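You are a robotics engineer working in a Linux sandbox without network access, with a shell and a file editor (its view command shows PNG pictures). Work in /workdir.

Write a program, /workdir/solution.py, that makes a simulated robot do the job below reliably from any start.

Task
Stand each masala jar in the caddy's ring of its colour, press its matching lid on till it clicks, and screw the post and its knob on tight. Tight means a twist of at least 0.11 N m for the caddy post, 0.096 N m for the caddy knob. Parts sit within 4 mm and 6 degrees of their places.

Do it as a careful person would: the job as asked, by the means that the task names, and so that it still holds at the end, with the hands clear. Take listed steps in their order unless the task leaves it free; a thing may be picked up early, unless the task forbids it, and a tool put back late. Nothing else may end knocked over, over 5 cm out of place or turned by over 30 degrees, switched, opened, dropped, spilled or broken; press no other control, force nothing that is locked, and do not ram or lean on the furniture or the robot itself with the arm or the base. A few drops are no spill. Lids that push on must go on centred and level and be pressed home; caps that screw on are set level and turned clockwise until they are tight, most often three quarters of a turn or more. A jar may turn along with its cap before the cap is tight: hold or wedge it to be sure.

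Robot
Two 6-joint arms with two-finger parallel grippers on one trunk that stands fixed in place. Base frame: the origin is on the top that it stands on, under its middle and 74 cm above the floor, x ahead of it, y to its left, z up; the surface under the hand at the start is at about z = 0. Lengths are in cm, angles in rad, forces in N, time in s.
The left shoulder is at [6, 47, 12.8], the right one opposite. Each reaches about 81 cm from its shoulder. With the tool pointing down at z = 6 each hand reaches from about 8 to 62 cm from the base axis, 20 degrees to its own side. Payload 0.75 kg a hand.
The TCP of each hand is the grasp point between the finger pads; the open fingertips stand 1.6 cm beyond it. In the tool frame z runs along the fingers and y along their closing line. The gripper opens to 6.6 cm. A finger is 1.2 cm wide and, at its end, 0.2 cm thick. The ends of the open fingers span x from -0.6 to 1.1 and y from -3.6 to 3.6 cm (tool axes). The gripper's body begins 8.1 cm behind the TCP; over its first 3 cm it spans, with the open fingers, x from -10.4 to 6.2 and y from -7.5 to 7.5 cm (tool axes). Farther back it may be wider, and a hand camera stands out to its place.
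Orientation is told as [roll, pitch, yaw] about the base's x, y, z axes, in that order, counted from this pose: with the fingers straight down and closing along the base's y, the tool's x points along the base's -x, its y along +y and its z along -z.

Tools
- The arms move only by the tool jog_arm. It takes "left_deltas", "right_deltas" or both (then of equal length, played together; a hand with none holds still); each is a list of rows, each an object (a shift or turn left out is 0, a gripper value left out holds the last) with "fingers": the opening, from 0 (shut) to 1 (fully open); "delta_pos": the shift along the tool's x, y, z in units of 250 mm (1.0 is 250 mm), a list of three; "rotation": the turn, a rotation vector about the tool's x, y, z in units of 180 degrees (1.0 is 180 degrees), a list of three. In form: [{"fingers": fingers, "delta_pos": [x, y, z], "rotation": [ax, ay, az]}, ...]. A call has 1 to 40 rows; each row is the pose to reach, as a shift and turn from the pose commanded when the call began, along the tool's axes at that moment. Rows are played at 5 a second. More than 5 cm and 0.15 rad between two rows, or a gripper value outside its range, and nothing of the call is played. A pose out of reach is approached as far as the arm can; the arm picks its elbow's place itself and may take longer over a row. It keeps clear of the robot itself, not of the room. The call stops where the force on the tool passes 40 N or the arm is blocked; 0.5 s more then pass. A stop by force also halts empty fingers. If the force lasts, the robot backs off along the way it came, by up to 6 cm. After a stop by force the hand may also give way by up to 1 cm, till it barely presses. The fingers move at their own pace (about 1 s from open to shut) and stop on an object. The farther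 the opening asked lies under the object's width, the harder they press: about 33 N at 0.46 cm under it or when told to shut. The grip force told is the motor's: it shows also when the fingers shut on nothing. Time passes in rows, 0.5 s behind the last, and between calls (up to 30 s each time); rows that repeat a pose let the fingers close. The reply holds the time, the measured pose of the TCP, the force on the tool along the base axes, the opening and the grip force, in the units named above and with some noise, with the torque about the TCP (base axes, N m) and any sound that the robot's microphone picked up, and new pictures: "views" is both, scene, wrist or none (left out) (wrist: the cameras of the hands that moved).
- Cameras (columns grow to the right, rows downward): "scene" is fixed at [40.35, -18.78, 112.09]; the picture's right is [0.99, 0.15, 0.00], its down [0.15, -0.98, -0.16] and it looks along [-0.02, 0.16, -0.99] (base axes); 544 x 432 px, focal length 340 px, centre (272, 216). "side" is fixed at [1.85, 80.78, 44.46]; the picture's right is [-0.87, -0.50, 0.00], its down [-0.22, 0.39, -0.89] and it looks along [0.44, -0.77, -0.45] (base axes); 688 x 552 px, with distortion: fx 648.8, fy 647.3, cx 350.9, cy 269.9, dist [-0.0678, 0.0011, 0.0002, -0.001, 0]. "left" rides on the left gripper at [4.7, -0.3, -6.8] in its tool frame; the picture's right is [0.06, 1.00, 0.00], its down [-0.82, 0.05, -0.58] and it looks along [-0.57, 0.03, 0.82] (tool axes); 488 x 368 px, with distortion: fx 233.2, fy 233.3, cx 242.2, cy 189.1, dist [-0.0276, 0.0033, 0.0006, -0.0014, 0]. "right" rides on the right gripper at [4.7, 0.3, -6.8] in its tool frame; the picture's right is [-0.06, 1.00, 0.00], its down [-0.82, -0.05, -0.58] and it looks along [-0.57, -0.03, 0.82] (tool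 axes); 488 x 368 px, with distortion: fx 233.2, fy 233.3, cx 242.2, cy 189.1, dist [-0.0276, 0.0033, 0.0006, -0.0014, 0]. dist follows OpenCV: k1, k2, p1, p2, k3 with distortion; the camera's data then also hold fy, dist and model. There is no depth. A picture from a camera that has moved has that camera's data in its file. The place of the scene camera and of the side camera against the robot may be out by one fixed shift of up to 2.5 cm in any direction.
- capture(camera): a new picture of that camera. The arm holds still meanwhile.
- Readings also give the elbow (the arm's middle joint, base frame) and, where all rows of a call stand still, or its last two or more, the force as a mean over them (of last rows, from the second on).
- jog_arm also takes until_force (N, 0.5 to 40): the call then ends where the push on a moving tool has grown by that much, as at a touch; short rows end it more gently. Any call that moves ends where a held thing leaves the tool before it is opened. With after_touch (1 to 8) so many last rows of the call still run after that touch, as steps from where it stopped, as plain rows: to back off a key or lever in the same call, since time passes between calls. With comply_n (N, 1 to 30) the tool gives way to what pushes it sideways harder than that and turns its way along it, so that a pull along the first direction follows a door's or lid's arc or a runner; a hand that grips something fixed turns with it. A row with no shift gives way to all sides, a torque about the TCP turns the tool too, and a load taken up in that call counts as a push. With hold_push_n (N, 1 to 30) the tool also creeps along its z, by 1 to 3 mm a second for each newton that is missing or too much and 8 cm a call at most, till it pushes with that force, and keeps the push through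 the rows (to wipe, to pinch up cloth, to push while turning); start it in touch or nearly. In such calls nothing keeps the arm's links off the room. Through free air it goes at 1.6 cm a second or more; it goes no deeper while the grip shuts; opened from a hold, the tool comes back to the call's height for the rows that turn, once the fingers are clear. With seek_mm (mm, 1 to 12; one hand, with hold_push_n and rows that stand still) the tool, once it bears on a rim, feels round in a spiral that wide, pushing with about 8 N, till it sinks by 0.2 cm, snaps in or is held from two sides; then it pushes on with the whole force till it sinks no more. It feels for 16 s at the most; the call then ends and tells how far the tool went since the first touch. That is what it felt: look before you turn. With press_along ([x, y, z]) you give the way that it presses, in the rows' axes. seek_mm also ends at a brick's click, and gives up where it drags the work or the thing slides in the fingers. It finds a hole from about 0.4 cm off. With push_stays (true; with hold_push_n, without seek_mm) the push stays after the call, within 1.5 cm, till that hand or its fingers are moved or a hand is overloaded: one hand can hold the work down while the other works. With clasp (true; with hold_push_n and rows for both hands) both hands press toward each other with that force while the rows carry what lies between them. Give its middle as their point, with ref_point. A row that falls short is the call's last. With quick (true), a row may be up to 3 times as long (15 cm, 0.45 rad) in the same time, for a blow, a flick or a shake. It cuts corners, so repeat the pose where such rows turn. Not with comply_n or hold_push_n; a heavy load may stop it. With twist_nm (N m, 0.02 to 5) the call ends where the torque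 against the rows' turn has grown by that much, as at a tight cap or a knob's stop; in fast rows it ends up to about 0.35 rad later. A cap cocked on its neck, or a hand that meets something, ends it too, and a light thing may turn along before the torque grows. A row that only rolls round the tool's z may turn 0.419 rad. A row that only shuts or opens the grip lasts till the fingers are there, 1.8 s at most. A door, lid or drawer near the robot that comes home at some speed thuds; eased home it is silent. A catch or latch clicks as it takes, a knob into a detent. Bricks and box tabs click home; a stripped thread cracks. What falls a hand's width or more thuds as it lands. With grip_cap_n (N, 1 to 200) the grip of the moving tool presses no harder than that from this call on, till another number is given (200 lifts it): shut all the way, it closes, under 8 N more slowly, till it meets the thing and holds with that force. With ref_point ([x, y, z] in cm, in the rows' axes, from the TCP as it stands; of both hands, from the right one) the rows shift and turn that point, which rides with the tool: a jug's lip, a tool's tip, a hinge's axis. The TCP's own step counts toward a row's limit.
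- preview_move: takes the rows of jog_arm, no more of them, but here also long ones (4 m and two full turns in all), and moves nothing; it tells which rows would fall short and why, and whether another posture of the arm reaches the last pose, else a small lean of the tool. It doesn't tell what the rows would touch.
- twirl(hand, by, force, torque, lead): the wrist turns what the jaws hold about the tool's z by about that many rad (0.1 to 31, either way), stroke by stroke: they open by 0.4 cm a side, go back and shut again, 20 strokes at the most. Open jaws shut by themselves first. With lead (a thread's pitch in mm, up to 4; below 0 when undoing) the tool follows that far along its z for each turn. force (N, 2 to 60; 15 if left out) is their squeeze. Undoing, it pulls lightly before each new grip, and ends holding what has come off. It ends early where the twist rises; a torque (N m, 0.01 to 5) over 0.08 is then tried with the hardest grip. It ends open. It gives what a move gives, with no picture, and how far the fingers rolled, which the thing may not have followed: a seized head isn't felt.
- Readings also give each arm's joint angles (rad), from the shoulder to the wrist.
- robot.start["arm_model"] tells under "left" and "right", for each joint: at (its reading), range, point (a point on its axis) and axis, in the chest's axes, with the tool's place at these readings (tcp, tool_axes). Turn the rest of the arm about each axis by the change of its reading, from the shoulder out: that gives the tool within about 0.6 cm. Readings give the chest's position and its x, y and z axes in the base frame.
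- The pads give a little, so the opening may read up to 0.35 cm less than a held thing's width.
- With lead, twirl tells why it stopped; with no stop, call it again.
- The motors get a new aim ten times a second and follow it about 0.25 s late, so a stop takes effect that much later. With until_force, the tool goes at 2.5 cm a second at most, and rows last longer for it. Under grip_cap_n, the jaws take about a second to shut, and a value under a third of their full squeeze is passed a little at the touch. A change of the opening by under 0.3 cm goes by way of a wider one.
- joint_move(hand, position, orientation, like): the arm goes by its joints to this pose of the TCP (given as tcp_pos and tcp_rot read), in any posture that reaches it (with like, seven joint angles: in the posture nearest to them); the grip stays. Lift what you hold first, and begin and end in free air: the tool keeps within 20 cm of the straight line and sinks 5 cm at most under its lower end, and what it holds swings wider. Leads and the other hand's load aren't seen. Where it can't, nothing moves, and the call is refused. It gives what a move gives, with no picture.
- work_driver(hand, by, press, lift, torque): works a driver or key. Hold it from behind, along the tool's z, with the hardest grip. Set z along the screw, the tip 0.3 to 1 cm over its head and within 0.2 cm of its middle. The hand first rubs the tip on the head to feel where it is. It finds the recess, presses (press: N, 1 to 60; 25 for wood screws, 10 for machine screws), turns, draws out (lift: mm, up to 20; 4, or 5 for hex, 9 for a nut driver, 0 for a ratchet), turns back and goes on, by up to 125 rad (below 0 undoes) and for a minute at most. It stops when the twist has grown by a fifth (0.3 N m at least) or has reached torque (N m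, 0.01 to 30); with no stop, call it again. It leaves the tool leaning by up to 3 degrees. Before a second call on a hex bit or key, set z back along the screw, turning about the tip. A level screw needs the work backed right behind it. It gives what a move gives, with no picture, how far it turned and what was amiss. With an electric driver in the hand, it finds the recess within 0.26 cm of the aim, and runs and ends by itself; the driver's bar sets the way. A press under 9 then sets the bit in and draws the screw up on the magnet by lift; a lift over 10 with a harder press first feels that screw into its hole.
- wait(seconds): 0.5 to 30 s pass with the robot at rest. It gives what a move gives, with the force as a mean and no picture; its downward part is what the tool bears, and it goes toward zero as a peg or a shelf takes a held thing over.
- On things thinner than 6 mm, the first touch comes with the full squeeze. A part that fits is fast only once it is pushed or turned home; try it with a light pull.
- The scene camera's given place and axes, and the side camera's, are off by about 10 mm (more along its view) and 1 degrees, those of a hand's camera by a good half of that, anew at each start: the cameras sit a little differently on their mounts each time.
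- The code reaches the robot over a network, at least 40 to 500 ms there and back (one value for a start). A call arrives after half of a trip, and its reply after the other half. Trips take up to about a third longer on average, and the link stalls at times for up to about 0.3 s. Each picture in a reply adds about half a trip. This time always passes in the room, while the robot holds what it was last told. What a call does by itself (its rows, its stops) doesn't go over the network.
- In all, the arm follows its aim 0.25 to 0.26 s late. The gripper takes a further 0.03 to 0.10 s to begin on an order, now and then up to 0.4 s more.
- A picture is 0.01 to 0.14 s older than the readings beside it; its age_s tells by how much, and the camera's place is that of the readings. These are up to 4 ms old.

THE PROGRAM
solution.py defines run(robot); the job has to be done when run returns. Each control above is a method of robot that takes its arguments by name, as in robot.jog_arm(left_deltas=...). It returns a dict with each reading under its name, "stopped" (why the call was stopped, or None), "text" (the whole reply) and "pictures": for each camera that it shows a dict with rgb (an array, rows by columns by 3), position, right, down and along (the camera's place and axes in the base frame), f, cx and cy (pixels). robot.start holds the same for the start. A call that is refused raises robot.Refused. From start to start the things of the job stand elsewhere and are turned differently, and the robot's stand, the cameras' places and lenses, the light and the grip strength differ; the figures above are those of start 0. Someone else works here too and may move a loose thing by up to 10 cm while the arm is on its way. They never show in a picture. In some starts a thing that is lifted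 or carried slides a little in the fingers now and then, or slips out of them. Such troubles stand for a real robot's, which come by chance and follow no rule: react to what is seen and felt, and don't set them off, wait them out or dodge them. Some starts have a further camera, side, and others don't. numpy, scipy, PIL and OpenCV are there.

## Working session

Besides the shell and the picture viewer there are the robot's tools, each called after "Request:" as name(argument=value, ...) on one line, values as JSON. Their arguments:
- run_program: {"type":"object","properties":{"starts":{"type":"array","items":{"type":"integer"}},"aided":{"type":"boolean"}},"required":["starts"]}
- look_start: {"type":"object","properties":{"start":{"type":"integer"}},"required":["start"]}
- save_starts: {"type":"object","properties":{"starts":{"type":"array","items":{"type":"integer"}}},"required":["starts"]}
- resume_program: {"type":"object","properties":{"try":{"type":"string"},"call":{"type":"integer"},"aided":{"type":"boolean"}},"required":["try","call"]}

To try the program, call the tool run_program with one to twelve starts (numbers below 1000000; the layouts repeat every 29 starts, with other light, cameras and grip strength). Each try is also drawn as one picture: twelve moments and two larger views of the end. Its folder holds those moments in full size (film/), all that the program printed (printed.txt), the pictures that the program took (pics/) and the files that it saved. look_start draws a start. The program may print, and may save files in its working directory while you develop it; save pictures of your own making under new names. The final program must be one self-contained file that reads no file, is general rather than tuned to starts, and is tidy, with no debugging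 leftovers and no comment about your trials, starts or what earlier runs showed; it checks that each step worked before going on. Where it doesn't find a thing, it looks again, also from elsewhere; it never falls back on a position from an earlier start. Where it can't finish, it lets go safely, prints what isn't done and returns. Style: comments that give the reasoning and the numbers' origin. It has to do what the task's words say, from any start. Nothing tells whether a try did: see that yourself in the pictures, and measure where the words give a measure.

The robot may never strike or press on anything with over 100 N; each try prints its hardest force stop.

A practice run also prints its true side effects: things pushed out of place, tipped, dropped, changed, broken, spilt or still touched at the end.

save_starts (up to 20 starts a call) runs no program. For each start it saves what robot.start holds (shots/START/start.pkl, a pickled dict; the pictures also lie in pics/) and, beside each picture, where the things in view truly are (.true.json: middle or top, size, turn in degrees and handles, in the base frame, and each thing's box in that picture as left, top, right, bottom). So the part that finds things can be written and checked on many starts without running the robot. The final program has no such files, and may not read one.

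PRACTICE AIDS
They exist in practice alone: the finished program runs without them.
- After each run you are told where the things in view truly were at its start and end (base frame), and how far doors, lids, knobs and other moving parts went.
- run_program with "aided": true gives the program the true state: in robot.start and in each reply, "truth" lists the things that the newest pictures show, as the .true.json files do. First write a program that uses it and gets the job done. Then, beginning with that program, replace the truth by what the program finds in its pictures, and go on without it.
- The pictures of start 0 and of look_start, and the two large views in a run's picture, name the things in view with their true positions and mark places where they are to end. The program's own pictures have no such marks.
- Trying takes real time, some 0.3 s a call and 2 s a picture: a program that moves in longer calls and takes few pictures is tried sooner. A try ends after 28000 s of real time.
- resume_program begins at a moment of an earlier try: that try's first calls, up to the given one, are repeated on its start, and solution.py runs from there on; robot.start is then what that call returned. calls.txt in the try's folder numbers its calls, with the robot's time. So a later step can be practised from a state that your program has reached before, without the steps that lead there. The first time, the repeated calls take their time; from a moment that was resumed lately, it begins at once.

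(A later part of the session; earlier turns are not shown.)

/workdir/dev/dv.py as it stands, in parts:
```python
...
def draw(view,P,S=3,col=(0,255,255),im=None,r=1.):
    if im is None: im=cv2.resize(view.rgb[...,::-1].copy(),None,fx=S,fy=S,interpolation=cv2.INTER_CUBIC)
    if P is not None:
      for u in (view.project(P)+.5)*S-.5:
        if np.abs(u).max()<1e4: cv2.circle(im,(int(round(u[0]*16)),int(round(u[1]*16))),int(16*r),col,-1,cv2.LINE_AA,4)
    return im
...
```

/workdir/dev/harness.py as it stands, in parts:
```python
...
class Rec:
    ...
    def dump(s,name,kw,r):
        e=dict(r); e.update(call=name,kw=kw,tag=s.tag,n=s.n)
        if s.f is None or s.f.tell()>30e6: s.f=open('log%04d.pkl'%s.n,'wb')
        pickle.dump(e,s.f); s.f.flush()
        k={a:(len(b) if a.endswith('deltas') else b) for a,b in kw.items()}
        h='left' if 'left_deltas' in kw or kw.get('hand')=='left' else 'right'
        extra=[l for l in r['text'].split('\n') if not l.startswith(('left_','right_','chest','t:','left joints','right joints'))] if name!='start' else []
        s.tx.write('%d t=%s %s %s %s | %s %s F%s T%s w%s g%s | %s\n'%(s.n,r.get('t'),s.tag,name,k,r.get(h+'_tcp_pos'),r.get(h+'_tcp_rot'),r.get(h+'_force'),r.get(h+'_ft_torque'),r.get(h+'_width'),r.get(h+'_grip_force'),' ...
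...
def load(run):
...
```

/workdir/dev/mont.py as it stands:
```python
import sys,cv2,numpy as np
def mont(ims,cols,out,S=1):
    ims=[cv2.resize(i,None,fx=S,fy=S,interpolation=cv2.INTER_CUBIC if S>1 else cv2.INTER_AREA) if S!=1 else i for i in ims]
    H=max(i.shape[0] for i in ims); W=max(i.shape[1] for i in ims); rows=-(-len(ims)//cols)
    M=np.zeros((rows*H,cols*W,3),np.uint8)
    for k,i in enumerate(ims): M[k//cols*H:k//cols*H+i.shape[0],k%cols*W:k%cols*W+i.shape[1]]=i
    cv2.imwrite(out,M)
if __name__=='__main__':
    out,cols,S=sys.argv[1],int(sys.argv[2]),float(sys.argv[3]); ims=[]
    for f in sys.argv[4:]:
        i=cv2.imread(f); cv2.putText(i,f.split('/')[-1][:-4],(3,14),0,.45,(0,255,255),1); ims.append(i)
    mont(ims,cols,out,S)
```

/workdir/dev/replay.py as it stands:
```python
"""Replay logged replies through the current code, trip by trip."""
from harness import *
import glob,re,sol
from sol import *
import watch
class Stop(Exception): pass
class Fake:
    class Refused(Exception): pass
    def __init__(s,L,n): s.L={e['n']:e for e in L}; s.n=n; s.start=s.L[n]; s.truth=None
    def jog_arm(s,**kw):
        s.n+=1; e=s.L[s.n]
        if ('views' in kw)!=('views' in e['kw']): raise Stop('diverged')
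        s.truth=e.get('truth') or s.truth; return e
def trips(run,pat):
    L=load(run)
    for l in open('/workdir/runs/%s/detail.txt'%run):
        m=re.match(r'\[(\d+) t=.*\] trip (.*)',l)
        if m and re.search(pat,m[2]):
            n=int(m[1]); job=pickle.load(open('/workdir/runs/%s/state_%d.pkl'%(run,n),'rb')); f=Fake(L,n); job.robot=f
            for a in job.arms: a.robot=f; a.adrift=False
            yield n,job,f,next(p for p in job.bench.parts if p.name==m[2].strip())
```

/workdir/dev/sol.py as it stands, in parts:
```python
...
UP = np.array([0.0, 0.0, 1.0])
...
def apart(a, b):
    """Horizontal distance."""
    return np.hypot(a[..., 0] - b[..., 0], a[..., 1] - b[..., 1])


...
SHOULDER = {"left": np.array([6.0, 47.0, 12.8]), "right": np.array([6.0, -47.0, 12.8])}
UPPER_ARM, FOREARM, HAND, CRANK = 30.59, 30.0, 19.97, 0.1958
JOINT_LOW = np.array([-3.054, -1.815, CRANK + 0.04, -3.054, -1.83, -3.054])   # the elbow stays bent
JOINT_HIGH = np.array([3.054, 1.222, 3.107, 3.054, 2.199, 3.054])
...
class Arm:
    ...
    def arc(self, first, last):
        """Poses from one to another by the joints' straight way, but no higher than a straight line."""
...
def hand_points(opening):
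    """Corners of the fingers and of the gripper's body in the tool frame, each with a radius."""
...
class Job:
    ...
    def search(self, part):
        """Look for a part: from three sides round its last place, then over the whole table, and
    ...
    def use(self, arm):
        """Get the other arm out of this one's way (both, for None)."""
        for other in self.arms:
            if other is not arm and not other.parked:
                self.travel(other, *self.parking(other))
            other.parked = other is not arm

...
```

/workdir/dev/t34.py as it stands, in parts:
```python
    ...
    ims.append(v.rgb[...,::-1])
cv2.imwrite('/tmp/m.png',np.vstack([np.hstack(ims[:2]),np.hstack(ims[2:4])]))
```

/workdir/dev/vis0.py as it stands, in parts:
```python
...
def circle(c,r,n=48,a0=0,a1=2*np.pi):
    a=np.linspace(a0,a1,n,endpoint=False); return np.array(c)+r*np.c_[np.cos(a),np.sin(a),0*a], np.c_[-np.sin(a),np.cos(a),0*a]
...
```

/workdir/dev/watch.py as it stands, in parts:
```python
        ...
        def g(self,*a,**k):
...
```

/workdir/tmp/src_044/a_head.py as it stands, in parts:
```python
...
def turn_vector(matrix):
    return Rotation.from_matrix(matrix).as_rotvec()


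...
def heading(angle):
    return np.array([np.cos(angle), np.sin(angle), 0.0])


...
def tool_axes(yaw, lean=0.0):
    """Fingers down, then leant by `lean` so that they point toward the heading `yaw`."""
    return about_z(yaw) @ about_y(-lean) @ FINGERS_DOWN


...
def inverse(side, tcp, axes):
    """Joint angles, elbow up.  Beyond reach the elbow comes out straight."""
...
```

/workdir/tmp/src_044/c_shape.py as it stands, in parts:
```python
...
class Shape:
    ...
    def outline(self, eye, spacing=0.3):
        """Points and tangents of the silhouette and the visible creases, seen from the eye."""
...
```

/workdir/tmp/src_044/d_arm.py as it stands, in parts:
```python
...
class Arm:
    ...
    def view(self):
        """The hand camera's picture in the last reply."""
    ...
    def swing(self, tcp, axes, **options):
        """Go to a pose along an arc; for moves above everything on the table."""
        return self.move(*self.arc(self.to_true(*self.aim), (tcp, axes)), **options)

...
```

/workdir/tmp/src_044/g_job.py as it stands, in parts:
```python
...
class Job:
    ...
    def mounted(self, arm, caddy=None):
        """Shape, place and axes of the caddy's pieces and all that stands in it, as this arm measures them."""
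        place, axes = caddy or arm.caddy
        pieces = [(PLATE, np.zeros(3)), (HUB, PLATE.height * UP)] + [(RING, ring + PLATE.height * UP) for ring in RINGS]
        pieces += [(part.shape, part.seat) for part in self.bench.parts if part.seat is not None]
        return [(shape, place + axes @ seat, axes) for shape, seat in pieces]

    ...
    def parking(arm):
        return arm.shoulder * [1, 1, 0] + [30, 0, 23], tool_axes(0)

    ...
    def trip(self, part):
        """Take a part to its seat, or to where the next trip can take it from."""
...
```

```bash
cd /workdir; cp solution.py /tmp/sol_keep.py; cat > solution.py <<'EOF'
import sys; sys.path.insert(0,'/workdir/dev')
from watch import *
def run(robot):
    job=Job(robot); arm=job.arms[0]; arm.swing(*job.parking(arm)); g=np.random.default_rng(1); out=[]
    while len(out)<800:
        b=g.uniform(-1.7,.3); r=g.uniform(10,19); yaw=b+g.uniform(-3.1,3.1); lean=g.uniform(-.5,.7); w=g.choice([3.4,6.6])
        p=arm.shoulder*[1,1,0]+r*heading(b)+1*UP; ax=tool_axes(yaw,lean); qs=np.array([inverse('left',p+h*UP,ax) for h in (0,18)])
        if not((qs>JOINT_LOW+.1)&(qs<JOINT_HIGH-.1)).all() or qs[:,4].min()<.25 or abs(qs[0,5]-qs[1,5])>1: continue
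        s,sa=arm.aim; way=arm.arc(arm.aim,(p+18*UP,ax)); way=way[::-1][::3][::-1]+[(p,ax)]
        rows=[{"delta_pos":(sa.T@(t-s)/25).tolist(),"rotation":(turn_vector(sa.T@a)/np.pi).tolist(),"fingers":w/6.6} for t,a in way]
        try: t=robot.preview_move(left_deltas=rows)['text']
        except robot.Refused as e: t='REFUSED '+str(e)
        out.append((p,ax,w,(b,r,len(rows),yaw,lean),t))
    pickle.dump(out,open('prev.pkl','wb'))
    for o in out[:4]: print(o[3],o[4][:300])
EOF
```

```text
(no output)
```

Request:
run_program(starts=[0])

```text
start 0: the program ran to its end; ended at 232 s after 801 calls; force stops 0; side effects: none; picture: runs/045_start0/film.png
truly, at the start (base frame, cm): spice caddy middle [38.1, 3.8, 1.5], turned -89.0 degrees; masala jar middle [37.1, -17.5, 3.6], turned -90.0 degrees; masala jar middle [46.9, 33.1, 3.6], turned -50.0 degrees; masala jar middle [17.2, 32.2, 3.2], turned -63.0 degrees; masala jar middle [63.5, -38.9, 3.2], turned 54.0 degrees; masala jar middle [65.6, 31.8, 3.2], turned -177.0 degrees; masala jar middle [48.5, -49.0, 3.2], turned 138.0 degrees; masala jar middle [28.9, 37.7, 3.6], turned -28.0 degrees; masala jar middle [44.9, -25.5, 3.6], turned 73.0 degrees; masala jar lid middle [17.0, 21.0, 1.5], turned 1.0 degrees; masala jar lid middle [32.1, -36.3, 1.9], turned 77.0 degrees; masala jar lid middle [19.7, -45.5, 1.5], turned 85.0 degrees; masala jar lid middle [49.0, 45.1, 1.9], turned 18.0 degrees; masala jar lid middle [17.6, -27.6, 1.5], turned -98.0 degrees; masala jar lid middle [40.4, 45.7, 1.9], turned 92.0 degrees; masala jar lid middle [36.1, -25.6, 1.9], turned -10.0 degrees
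truly, at the end (base frame, cm): spice caddy middle [38.1, 3.8, 1.5], turned -89.0 degrees; masala jar middle [37.1, -17.5, 3.6], turned -90.0 degrees; masala jar middle [46.9, 33.1, 3.6], turned -50.0 degrees; masala jar middle [17.2, 32.2, 3.2], turned -63.0 degrees; masala jar middle [63.5, -38.9, 3.2], turned 54.0 degrees; masala jar middle [65.6, 31.8, 3.2], turned -177.0 degrees; masala jar middle [48.5, -49.0, 3.2], turned 138.0 degrees; masala jar middle [28.9, 37.7, 3.6], turned -28.0 degrees; masala jar middle [44.9, -25.5, 3.6], turned 73.0 degrees; masala jar lid middle [17.0, 21.0, 1.5], turned 1.0 degrees; masala jar lid middle [32.1, -36.3, 1.9], turned 77.0 degrees; masala jar lid middle [19.7, -45.5, 1.5], turned 85.0 degrees; masala jar lid middle [49.0, 45.1, 1.9], turned 18.0 degrees; masala jar lid middle [17.6, -27.6, 1.5], turned -98.0 degrees; masala jar lid middle [40.4, 45.7, 1.9], turned 92.0 degrees; masala jar lid middle [36.1, -25.6, 1.9], turned -10.0 degrees
(-0.6763567505994865, 18.554173266933418, 9, -2.8825671517377573, 0.6383793365646926) every row is in reach
(-0.8533471020548486, 17.449323344383977, 5, -1.4163124565660488, 0.1595124252076714) left hand would fall short: row 5 (row 5: the arm would meet the robot's body; short by 0.4 cm and 0.0 rad; no clear posture reaches the last pose from here; it does with the tool turned by [-0.035, 0.262, -0.052] rad about the base axes)
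(-1.6448817735138632, 16.78161797807326, 5, -1.4083932315543384, -0.10432194020108942) every row is in reach
(-1.09361034141671, 14.081481005325863, 10, -3.3625518184842886, -0.016264416263444936) left hand would fall short: row 9, 10 (row 9: joint 6 at its end (1 is at the shoulder); short by 0.5 cm and 0.942 rad; no clear posture reaches the last pose from here)
```

```bash
cd /workdir; cp /tmp/sol_keep.py solution.py; cat > dev/t53.py <<'EOF'
from harness import *
from sol import *
import re
import matplotlib; matplotlib.use('Agg'); import matplotlib.pyplot as plt
P=pickle.load(open('/workdir/runs/045_start0/prev.pkl','rb'))
D=[];ok=[]
for p,ax,w,(b,r,n,yaw,lean),t in P:
    m=re.search(r"short: row %d \(row %d: the arm would meet the robot's body; short by (\S+) cm and (\S+) rad"%(n,n),t)
    if m and float(m[2])<0.02: D.append((p+float(m[1])*UP,ax,w,b,r,yaw,lean))
    elif 'every row' in t: ok.append((p,ax,w,b,r,yaw,lean))
print(len(D),len(ok),len(P))
import collections
print(collections.Counter(re.sub(r'[-\d.]+','#',t)[:110] for *_,t in P).most_common(8))
pickle.dump((D,ok),open('/tmp/bd.pkl','wb'))
S=SHOULDER['left']
fig,A=plt.subplots(1,3,figsize=(18,7))
for L,c in((D,'r'),(ok,'g')):
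  for p,ax,w,b,r,yaw,lean in L:
    tips=np.array([p+ax@[x,m*w/2,1.6] for m in(-1,1) for x in(-.3,.8)]); k=apart(tips,S).argmin()
    A[0].plot(apart(tips[k],S),tips[k][2],c+'.')
    wr=p-ax[:,2]*HAND; A[1].plot(apart(wr,S),wr[2],c+'.')
    A[2].plot(r,p[2],c+'.')
for a in A: a.grid()
plt.tight_layout(); plt.savefig('/tmp/m.png',dpi=80)
EOF
cd dev; rm -f /tmp/m.png; python3 t53.py
```

```text
Traceback (most recent call last):
  File "/workdir/dev/t53.py", line 4, in <module>
    import matplotlib; matplotlib.use('Agg'); import matplotlib.pyplot as plt
    ^^^^^^^^^^^^^^^^^
ModuleNotFoundError: No module named 'matplotlib'
```

```bash
cd /workdir; cat > dev/t53.py <<'EOF'
from harness import *
from sol import *
import re
P=pickle.load(open('/workdir/runs/045_start0/prev.pkl','rb'))
D=[];ok=[]
for p,ax,w,(b,r,n,yaw,lean),t in P:
    m=re.search(r"short: row %d \(row %d: the arm would meet the robot's body; short by (\S+) cm and (\S+) rad"%(n,n),t)
    if m and float(m[2])<0.02: D.append((p+float(m[1])*UP,ax,w,b,r,yaw,lean))
    elif 'every row' in t: ok.append((p,ax,w,b,r,yaw,lean))
print(len(D),len(ok),len(P))
import collections
for x in collections.Counter(re.sub(r'[-\d.]+','#',t)[:110] for *_,t in P).most_common(8): print(x)
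pickle.dump((D,ok),open('/tmp/bd.pkl','wb'))
S=SHOULDER['left']
im=np.full((3,700,600,3),255,np.uint8)
def dot(i,r,z,c,s=25): cv2.circle(im[i],(int(r*s),int(680-z*s)),2,c,-1)
for i in range(3):
    s=25 if i!=1 else 18
    for k in range(0,40,2):
        cv2.line(im[i],(k*s,0),(k*s,700),(220,)*3); cv2.line(im[i],(0,680-k*s),(600,680-k*s),(220,)*3)
        cv2.putText(im[i],str(k),(k*s,697),0,.4,0); cv2.putText(im[i],str(k),(0,680-k*s),0,.4,0)
for L,c in((D,(0,0,255)),(ok,(0,160,0))):
  for p,ax,w,b,r,yaw,lean in L:
    tips=np.array([p+ax@[x,m*w/2,1.6] for m in(-1,1) for x in(-.3,.8)]); k=apart(tips,S).argmin()
    dot(0,apart(tips[k],S),tips[k][2],c)
    wr=p-ax[:,2]*HAND; dot(1,apart(wr,S),wr[2],c,18)
    dot(2,r,p[2],c)
cv2.imwrite('/tmp/m.png',np.hstack(im))
EOF
cd dev; rm -f /tmp/m.png; python3 t53.py
```

```text
585 158 800
("left hand would fall short: row # (row #: the arm would meet the robot's body; short by # cm and # rad; no cle", 580)
('every row is in reach', 158)
('left hand would fall short: row #, # (row #: joint # at its end (# is at the shoulder); short by # cm and # ra', 29)
('left hand would fall short: row #, #, #, # (row #: joint # at its end (# is at the shoulder); short by # cm an', 14)
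('left hand would fall short: row #, #, # (row #: joint # at its end (# is at the shoulder); short by # cm and #', 14)
("left hand would fall short: row # (row #: the arm would meet the robot's body; short by # cm and # rad; anothe", 5)
```

View /tmp/m.png

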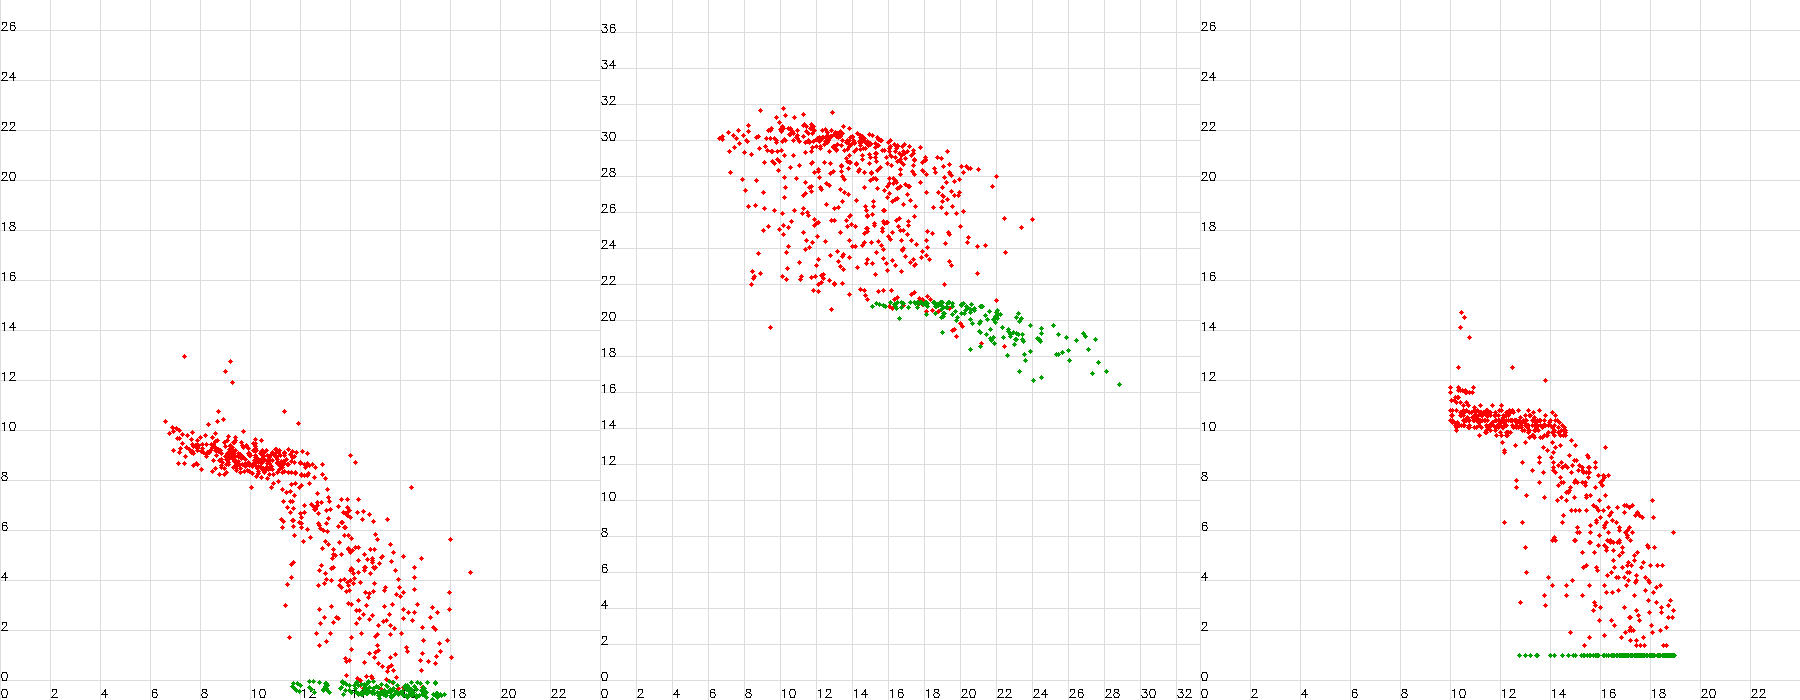

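```bash
cd /workdir; cat > dev/t54.py <<'EOF'
from harness import *
from sol import *
from scipy.optimize import minimize
D,ok=pickle.load(open('/tmp/bd.pkl','rb')); S=SHOULDER['left']
P0=pickle.load(open('/workdir/runs/032_start0/prev.pkl','rb'))
def pts(L,S):
    out=[]
    for p,ax,w,*_ in L:
        B=hand_points(w); W=p+B[:,:3]@ax.T; out.append(np.c_[apart(W,S),W[:,2],B[:,3]])
    return np.array(out)
A,O=pts(D,S),pts(ok,S)
O2=pts([x for x in P0 if 'every' in x[4]],SHOULDER['right']); N2=pts([x for x in P0 if 'body' in x[4]],SHOULDER['right'])
def room(X,x):
    return np.min([np.maximum(X[...,0]-r,X[...,1]-top)-X[...,2] for top,r in np.reshape(x,(-1,2))],0).min(-1)
for x0 in ([3,11,19,8.8],[8.5,12,19,8.8],[9,11.5,19,8.8]):
    print(x0,'boundary',np.percentile(room(A,x0),[1,5,25,50,75,95,99]),'ok',np.percentile(room(O,x0),[0,5,25]),np.percentile(room(O2,x0),[0,5,25]),'no',np.percentile(room(N2,x0),[75,95,100]))
f=lambda x:np.mean(np.sqrt(.1+room(A,x)**2))+3*np.mean(np.maximum(-room(np.vstack([O,O2]),x),0))
x=minimize(f,[8.5,12,19,8.8],method='Nelder-Mead').x; x0=x
print(x0,'boundary',np.percentile(room(A,x0),[1,5,25,50,75,95,99]),'ok',np.percentile(room(O,x0),[0,5,25]),np.percentile(room(O2,x0),[0,5,25]),'no',np.percentile(room(N2,x0),[75,95,100]))
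res=room(A,x); b=np.array([d[3] for d in D]); z=np.array([d[0][2] for d in D]); w=np.array([d[2] for d in D])
for lo in np.arange(-1.7,.3,.15):
    k=(b>lo)&(b<lo+.15)&(z<9); print('%.2f'%lo,k.sum(),np.percentile(res[k],[10,50,90]))
crit=np.min([np.maximum(A[...,0]-r,A[...,1]-top)-A[...,2] for top,r in np.reshape(x,(-1,2))],0).argmin(1)
for c in np.unique(crit): print(c,hand_points(0)[c],(crit==c).sum(),np.percentile(res[crit==c],[10,50,90]))
EOF
cd dev; python3 t54.py
```

```text
[3, 11, 19, 8.8] boundary [-5.25 -4.34 -3.06 -1.84 -1.    0.49  1.53] ok [-4.53 -1.9   0.58] [-3.92 -2.8  -0.74] no [-1.57 -0.73  0.36]
[8.5, 12, 19, 8.8] boundary [-5.25 -4.34 -3.06 -1.9  -1.07 -0.11  0.25] ok [-4.53 -2.01 -0.88] [-3.92 -2.8  -0.78] no [-1.68 -1.17 -0.37]
[9, 11.5, 19, 8.8] boundary [-5.25 -4.34 -3.06 -1.97 -1.07 -0.14  0.39] ok [-4.53 -2.09 -0.76] [-3.92 -2.8  -0.8 ] no [-1.68 -0.95 -0.37]
[ 8.39 11.08 16.16  3.39] boundary [-1.85 -0.89  0.02  0.34  0.66  1.27  1.51] ok [-1.79 -0.99  0.  ] [-1.64 -0.01  1.28] no [-0.43  0.37  1.26]
-1.70 12 [-1.46  0.66  1.27]
-1.55 15 [-0.65  0.05  0.56]
-1.40 24 [-1.21  0.    0.81]
-1.25 23 [-0.85 -0.06  0.85]
-1.10 18 [-1.54 -0.27  0.82]
-0.95 21 [-1.87  0.24  1.32]
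-0.80 18 [-0.19  0.33  0.95]
-0.65 22 [-1.36  0.44  1.48]
-0.50 18 [-0.52  0.3   1.11]
-0.35 13 [-1.24  0.91  1.43]
-0.20 15 [-0.08  0.36  1.07]
-0.05 19 [-0.63  0.45  0.89]
0.10 28 [-0.5   0.27  1.22]
0.25 10 [0.19 0.64 1.55]
0 [-0.3  -0.14  1.62  0.  ] 67 [-0.04  0.37  0.7 ]
1 [ 0.8  -0.14  1.62  0.  ] 66 [-0.06  0.31  1.09]
2 [-0.6  -0.75  0.3   0.  ] 7 [0.09 0.23 0.46]
3 [ 1.1  -0.75  0.3   0.  ] 10 [-0.46  0.55  0.9 ]
4 [-1.1  -1.35 -1.    0.  ] 11 [0.65 1.16 1.5 ]
5 [ 1.35 -1.35 -1.    0.  ] 16 [0.03 0.65 1.24]
6 [-2.  -2.4 -3.3  0. ] 20 [0.13 0.85 1.19]
7 [ 2.  -2.4 -3.3  0. ] 13 [-0.1   0.36  1.15]
8 [-2.7 -3.  -5.5  0. ] 5 [0.08 0.36 0.99]
9 [ 2.7 -3.  -5.5  0. ] 11 [-0.63 -0.06  0.65]
10 [ 3.  -7.5 -8.1  0.7] 13 [-0.53  0.01  0.37]
11 [-3.  -7.5 -8.1  0.7] 3 [-0.35 -0.04  0.39]
16 [ 6.2 -1.2 -6.2  0.7] 30 [-1.88 -1.27  0.26]
18 [-10.4  -2.5  -9.5   0.7] 3 [-1.16 -0.96 -0.24]
19 [-12.   -2.5 -14.    0.7] 1 [0.39 0.39 0.39]
20 [-0.3   0.14  1.62  0.  ] 67 [0.02 0.38 0.81]
21 [0.8  0.14 1.62 0.  ] 72 [0.   0.36 0.81]
22 [-0.6   0.75  0.3   0.  ] 9 [-0.19  0.24  1.08]
23 [1.1  0.75 0.3  0.  ] 11 [0.34 0.85 0.97]
24 [-1.1   1.35 -1.    0.  ] 14 [0.32 0.8  1.59]
25 [ 1.35  1.35 -1.    0.  ] 13 [0.08 1.03 1.36]
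26 [-2.   2.4 -3.3  0. ] 26 [0.04 0.42 0.92]
27 [ 2.   2.4 -3.3  0. ] 18 [0.08 0.65 1.04]
28 [-2.7  3.  -5.5  0. ] 10 [-0.01  0.37  1.02]
29 [ 2.7  3.  -5.5  0. ] 9 [0.87 1.36 1.5 ]
30 [ 3.   7.5 -8.1  0.7] 16 [-0.47 -0.18  0.28]
31 [-3.   7.5 -8.1  0.7] 8 [-0.44 -0.24  0.44]
36 [ 6.2  1.2 -6.2  0.7] 16 [-1.86 -0.72  0.5 ]
38 [-10.4   2.5  -9.5   0.7] 13 [-0.91 -0.42  0.09]
39 [-12.    2.5 -14.    0.7] 7 [-1.03 -0.41 -0.15]
```

```bash
cd /workdir; sed -n 278,312p runs/044_start123/detail.txt | cut -c1-170
```

```text
  [207] fit check_seat: d [0.009 0.03  0.185] turn [ 0.113 -0.002 -0.   ] sup 0.93 n 62 sd [0.85  0.846 0.243]
  seat off [0.031 0.033 0.   ] tilt 0.0 
[207 t=432.1] recover
[207 t=432.1] trip red lid
[207 t=432.1] plan red lid
  plan left lean 0.25 yaws -1.05 -0.86 from [25.153 13.439  0.2  ] wait None
[208 t=439.4] pick left red lid 
  [209] fit refit: d [-0.036  0.077  0.032] turn [0. 0. 0.] sup 0.80 n 78 sd [0.072 0.085 0.219]
  [211] steer r 0.14 t -0.01 z 0.06 ang 0.015 F [-0.3, -0.3, 1.7]
  [211] fit refit: d [-0.075  0.053  0.123] turn [ 0.  0. -0.] sup 0.85 n 82 sd [0.045 0.046 0.098]
  [212] steer r 0.09 t 0.02 z -0.01 ang 0.009 F [0.1, -0.6, 2.4]
  [213] steer r 0.04 t 0.01 z 0.02 ang 0.009 F [0.8, -1.2, 2.9]
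  width 1.33 grip 32.6
[214 t=449.2] bring_over left 
  [215] load: d [-0.006 -0.009 -0.01 ] turn [-0.009 -1.734  0.   ] foot [ 0.749 -0.009  3.101] at [51.45   6.372 12.327]
  [215] fit fit_caddy: d [ 0.564 -0.709  0.27 ] turn [ 0.    -0.     4.825] sup 0.24 n 59 sd [0.081 0.201 0.274]
  [215] fit fit_caddy: d [-0.043 -0.06   0.582] turn [ 0.     0.    -0.588] sup 0.15 n 32 sd [0.11  0.219 0.318]
  [215] fit fit_caddy: d [-0.223 -0.27   0.157] turn [ 0.     0.    -2.339] sup 0.16 n 38 sd [0.106 0.201 0.284]
  [215] fit fit_caddy: d [-0.264 -0.298 -0.237] turn [ 0.    0.   -2.55] sup 0.19 n 46 sd [0.09  0.213 0.305]
  [215] fit fit_caddy: d [-0.285 -0.292 -0.253] turn [ 0.    -0.    -1.534] sup 0.17 n 46 sd [0.105 0.211 0.295]
  [215] fit fit_caddy: d [ 0.512 -0.232 -0.081] turn [-0.    0.    0.53] sup 0.33 n 98 sd [0.068 0.149 0.186]
  [215] fit fit_caddy: d [ 0.131 -0.677  0.277] turn [0.    0.    0.833] sup 0.25 n 67 sd [0.085 0.185 0.252]
  [215] fit fit_caddy: d [-0.078  0.998  1.291] turn [ 0.     0.    -2.354] sup 0.34 n 77 sd [0.104 0.139 0.172]
  [215] fit fit_caddy: d [ 0.196 -0.001  1.085] turn [ 0.    -0.     2.446] sup 0.28 n 57 sd [0.159 0.187 0.216]
  [215] fit fit_caddy: d [-0.163  0.375  1.058] turn [ 0.    -0.    -4.132] sup 0.32 n 76 sd [0.092 0.151 0.18 ]
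  [215] fit fit_caddy: d [-0.035  0.711  0.62 ] turn [-0.    -0.    -3.258] sup 0.24 n 64 sd [0.113 0.17  0.236]
  [215] fit fit_caddy: d [-0.059  0.974  0.581] turn [ 0.    -0.    -2.309] sup 0.23 n 59 sd [0.121 0.197 0.231]
  [215] fit fit_caddy: d [0.44  0.189 0.243] turn [ 0.    -0.     2.472] sup 0.33 n 74 sd [0.118 0.175 0.23 ]
  [215] fit fit_caddy: d [ 0.253 -0.297  0.057] turn [-0.   -0.    3.24] sup 0.22 n 47 sd [0.143 0.228 0.28 ]
[215 t=453.0] find_caddy left
  [216] fit fit_caddy: d [-0.054 -0.049 -0.011] turn [-0.    -0.     0.759] sup 0.65 n 129 sd [0.119 0.172 0.232]
  TROUBLE in bring_over the caddy did not show where it was
  TROUBLE in trip the caddy did not show where it was
[216 t=457.6] recover
[218 t=460.0] put_down left  
```

```bash
cd /workdir; rm -f /tmp/m.png; cat > /tmp/a.py <<'EOF'
import sys; sys.path.insert(0,'/workdir/dev')
from replay import *
from dv import draw
for n,job,f,part in trips('044_start123','red lid'):
    om=Job.measure_caddy
    def mc(self,arm,view,*a):
        if f.n==215:
            ims=[cv2.resize(view.rgb[...,::-1],None,fx=2,fy=2)]
            im=None
            for sh,p,ax in self.mounted(arm): im=draw(view,p+sh.outline(ax.T@(view.eye-p),.5)[0]@ax.T,2,(0,255,255),im)
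            cv2.imwrite('/tmp/m.png',np.hstack(ims+[im])); print(view.joints,arm.offsets); raise Stop
        return om(self,arm,view,*a)
    Job.measure_caddy=mc
    try: job.trip(part)
    except Stop: pass
    break
EOF
python3 /tmp/a.py; sed -n 215,217p runs/044_start123/replies.txt | cut -c1-250
```

```text
[-0.731  0.929  0.335 -0.031  1.6    0.148] [ 0.015 -0.004  0.013 -0.01   0.03  -0.012]
214 t=449.2 pick jog_arm {'left_deltas': 1} | [25.54, 12.15, 3.93] [0.014, -0.295, -1.094] F[0.3, 0.9, 6.3] T[0.15, 0.24, 0.02] w1.33 g32.6 | 
215 t=453.0 bring_over jog_arm {'left_deltas': 14, 'views': 'wrist'} | [51.51, 5.37, 15.84] [0.012, -0.279, -0.886] F[-5.4, 5.4, -1.8] T[-0.07, -0.13, -0.01] w1.33 g32.9 | 
216 t=457.6 find_caddy jog_arm {'left_deltas': 11, 'views': 'wrist'} | [32.88, 2.55, 24.29] [0.007, -0.03, -1.04] F[4.6, -9.4, 3.4] T[-0.12, -0.05, -0.04] w1.32 g32.9 | 
```

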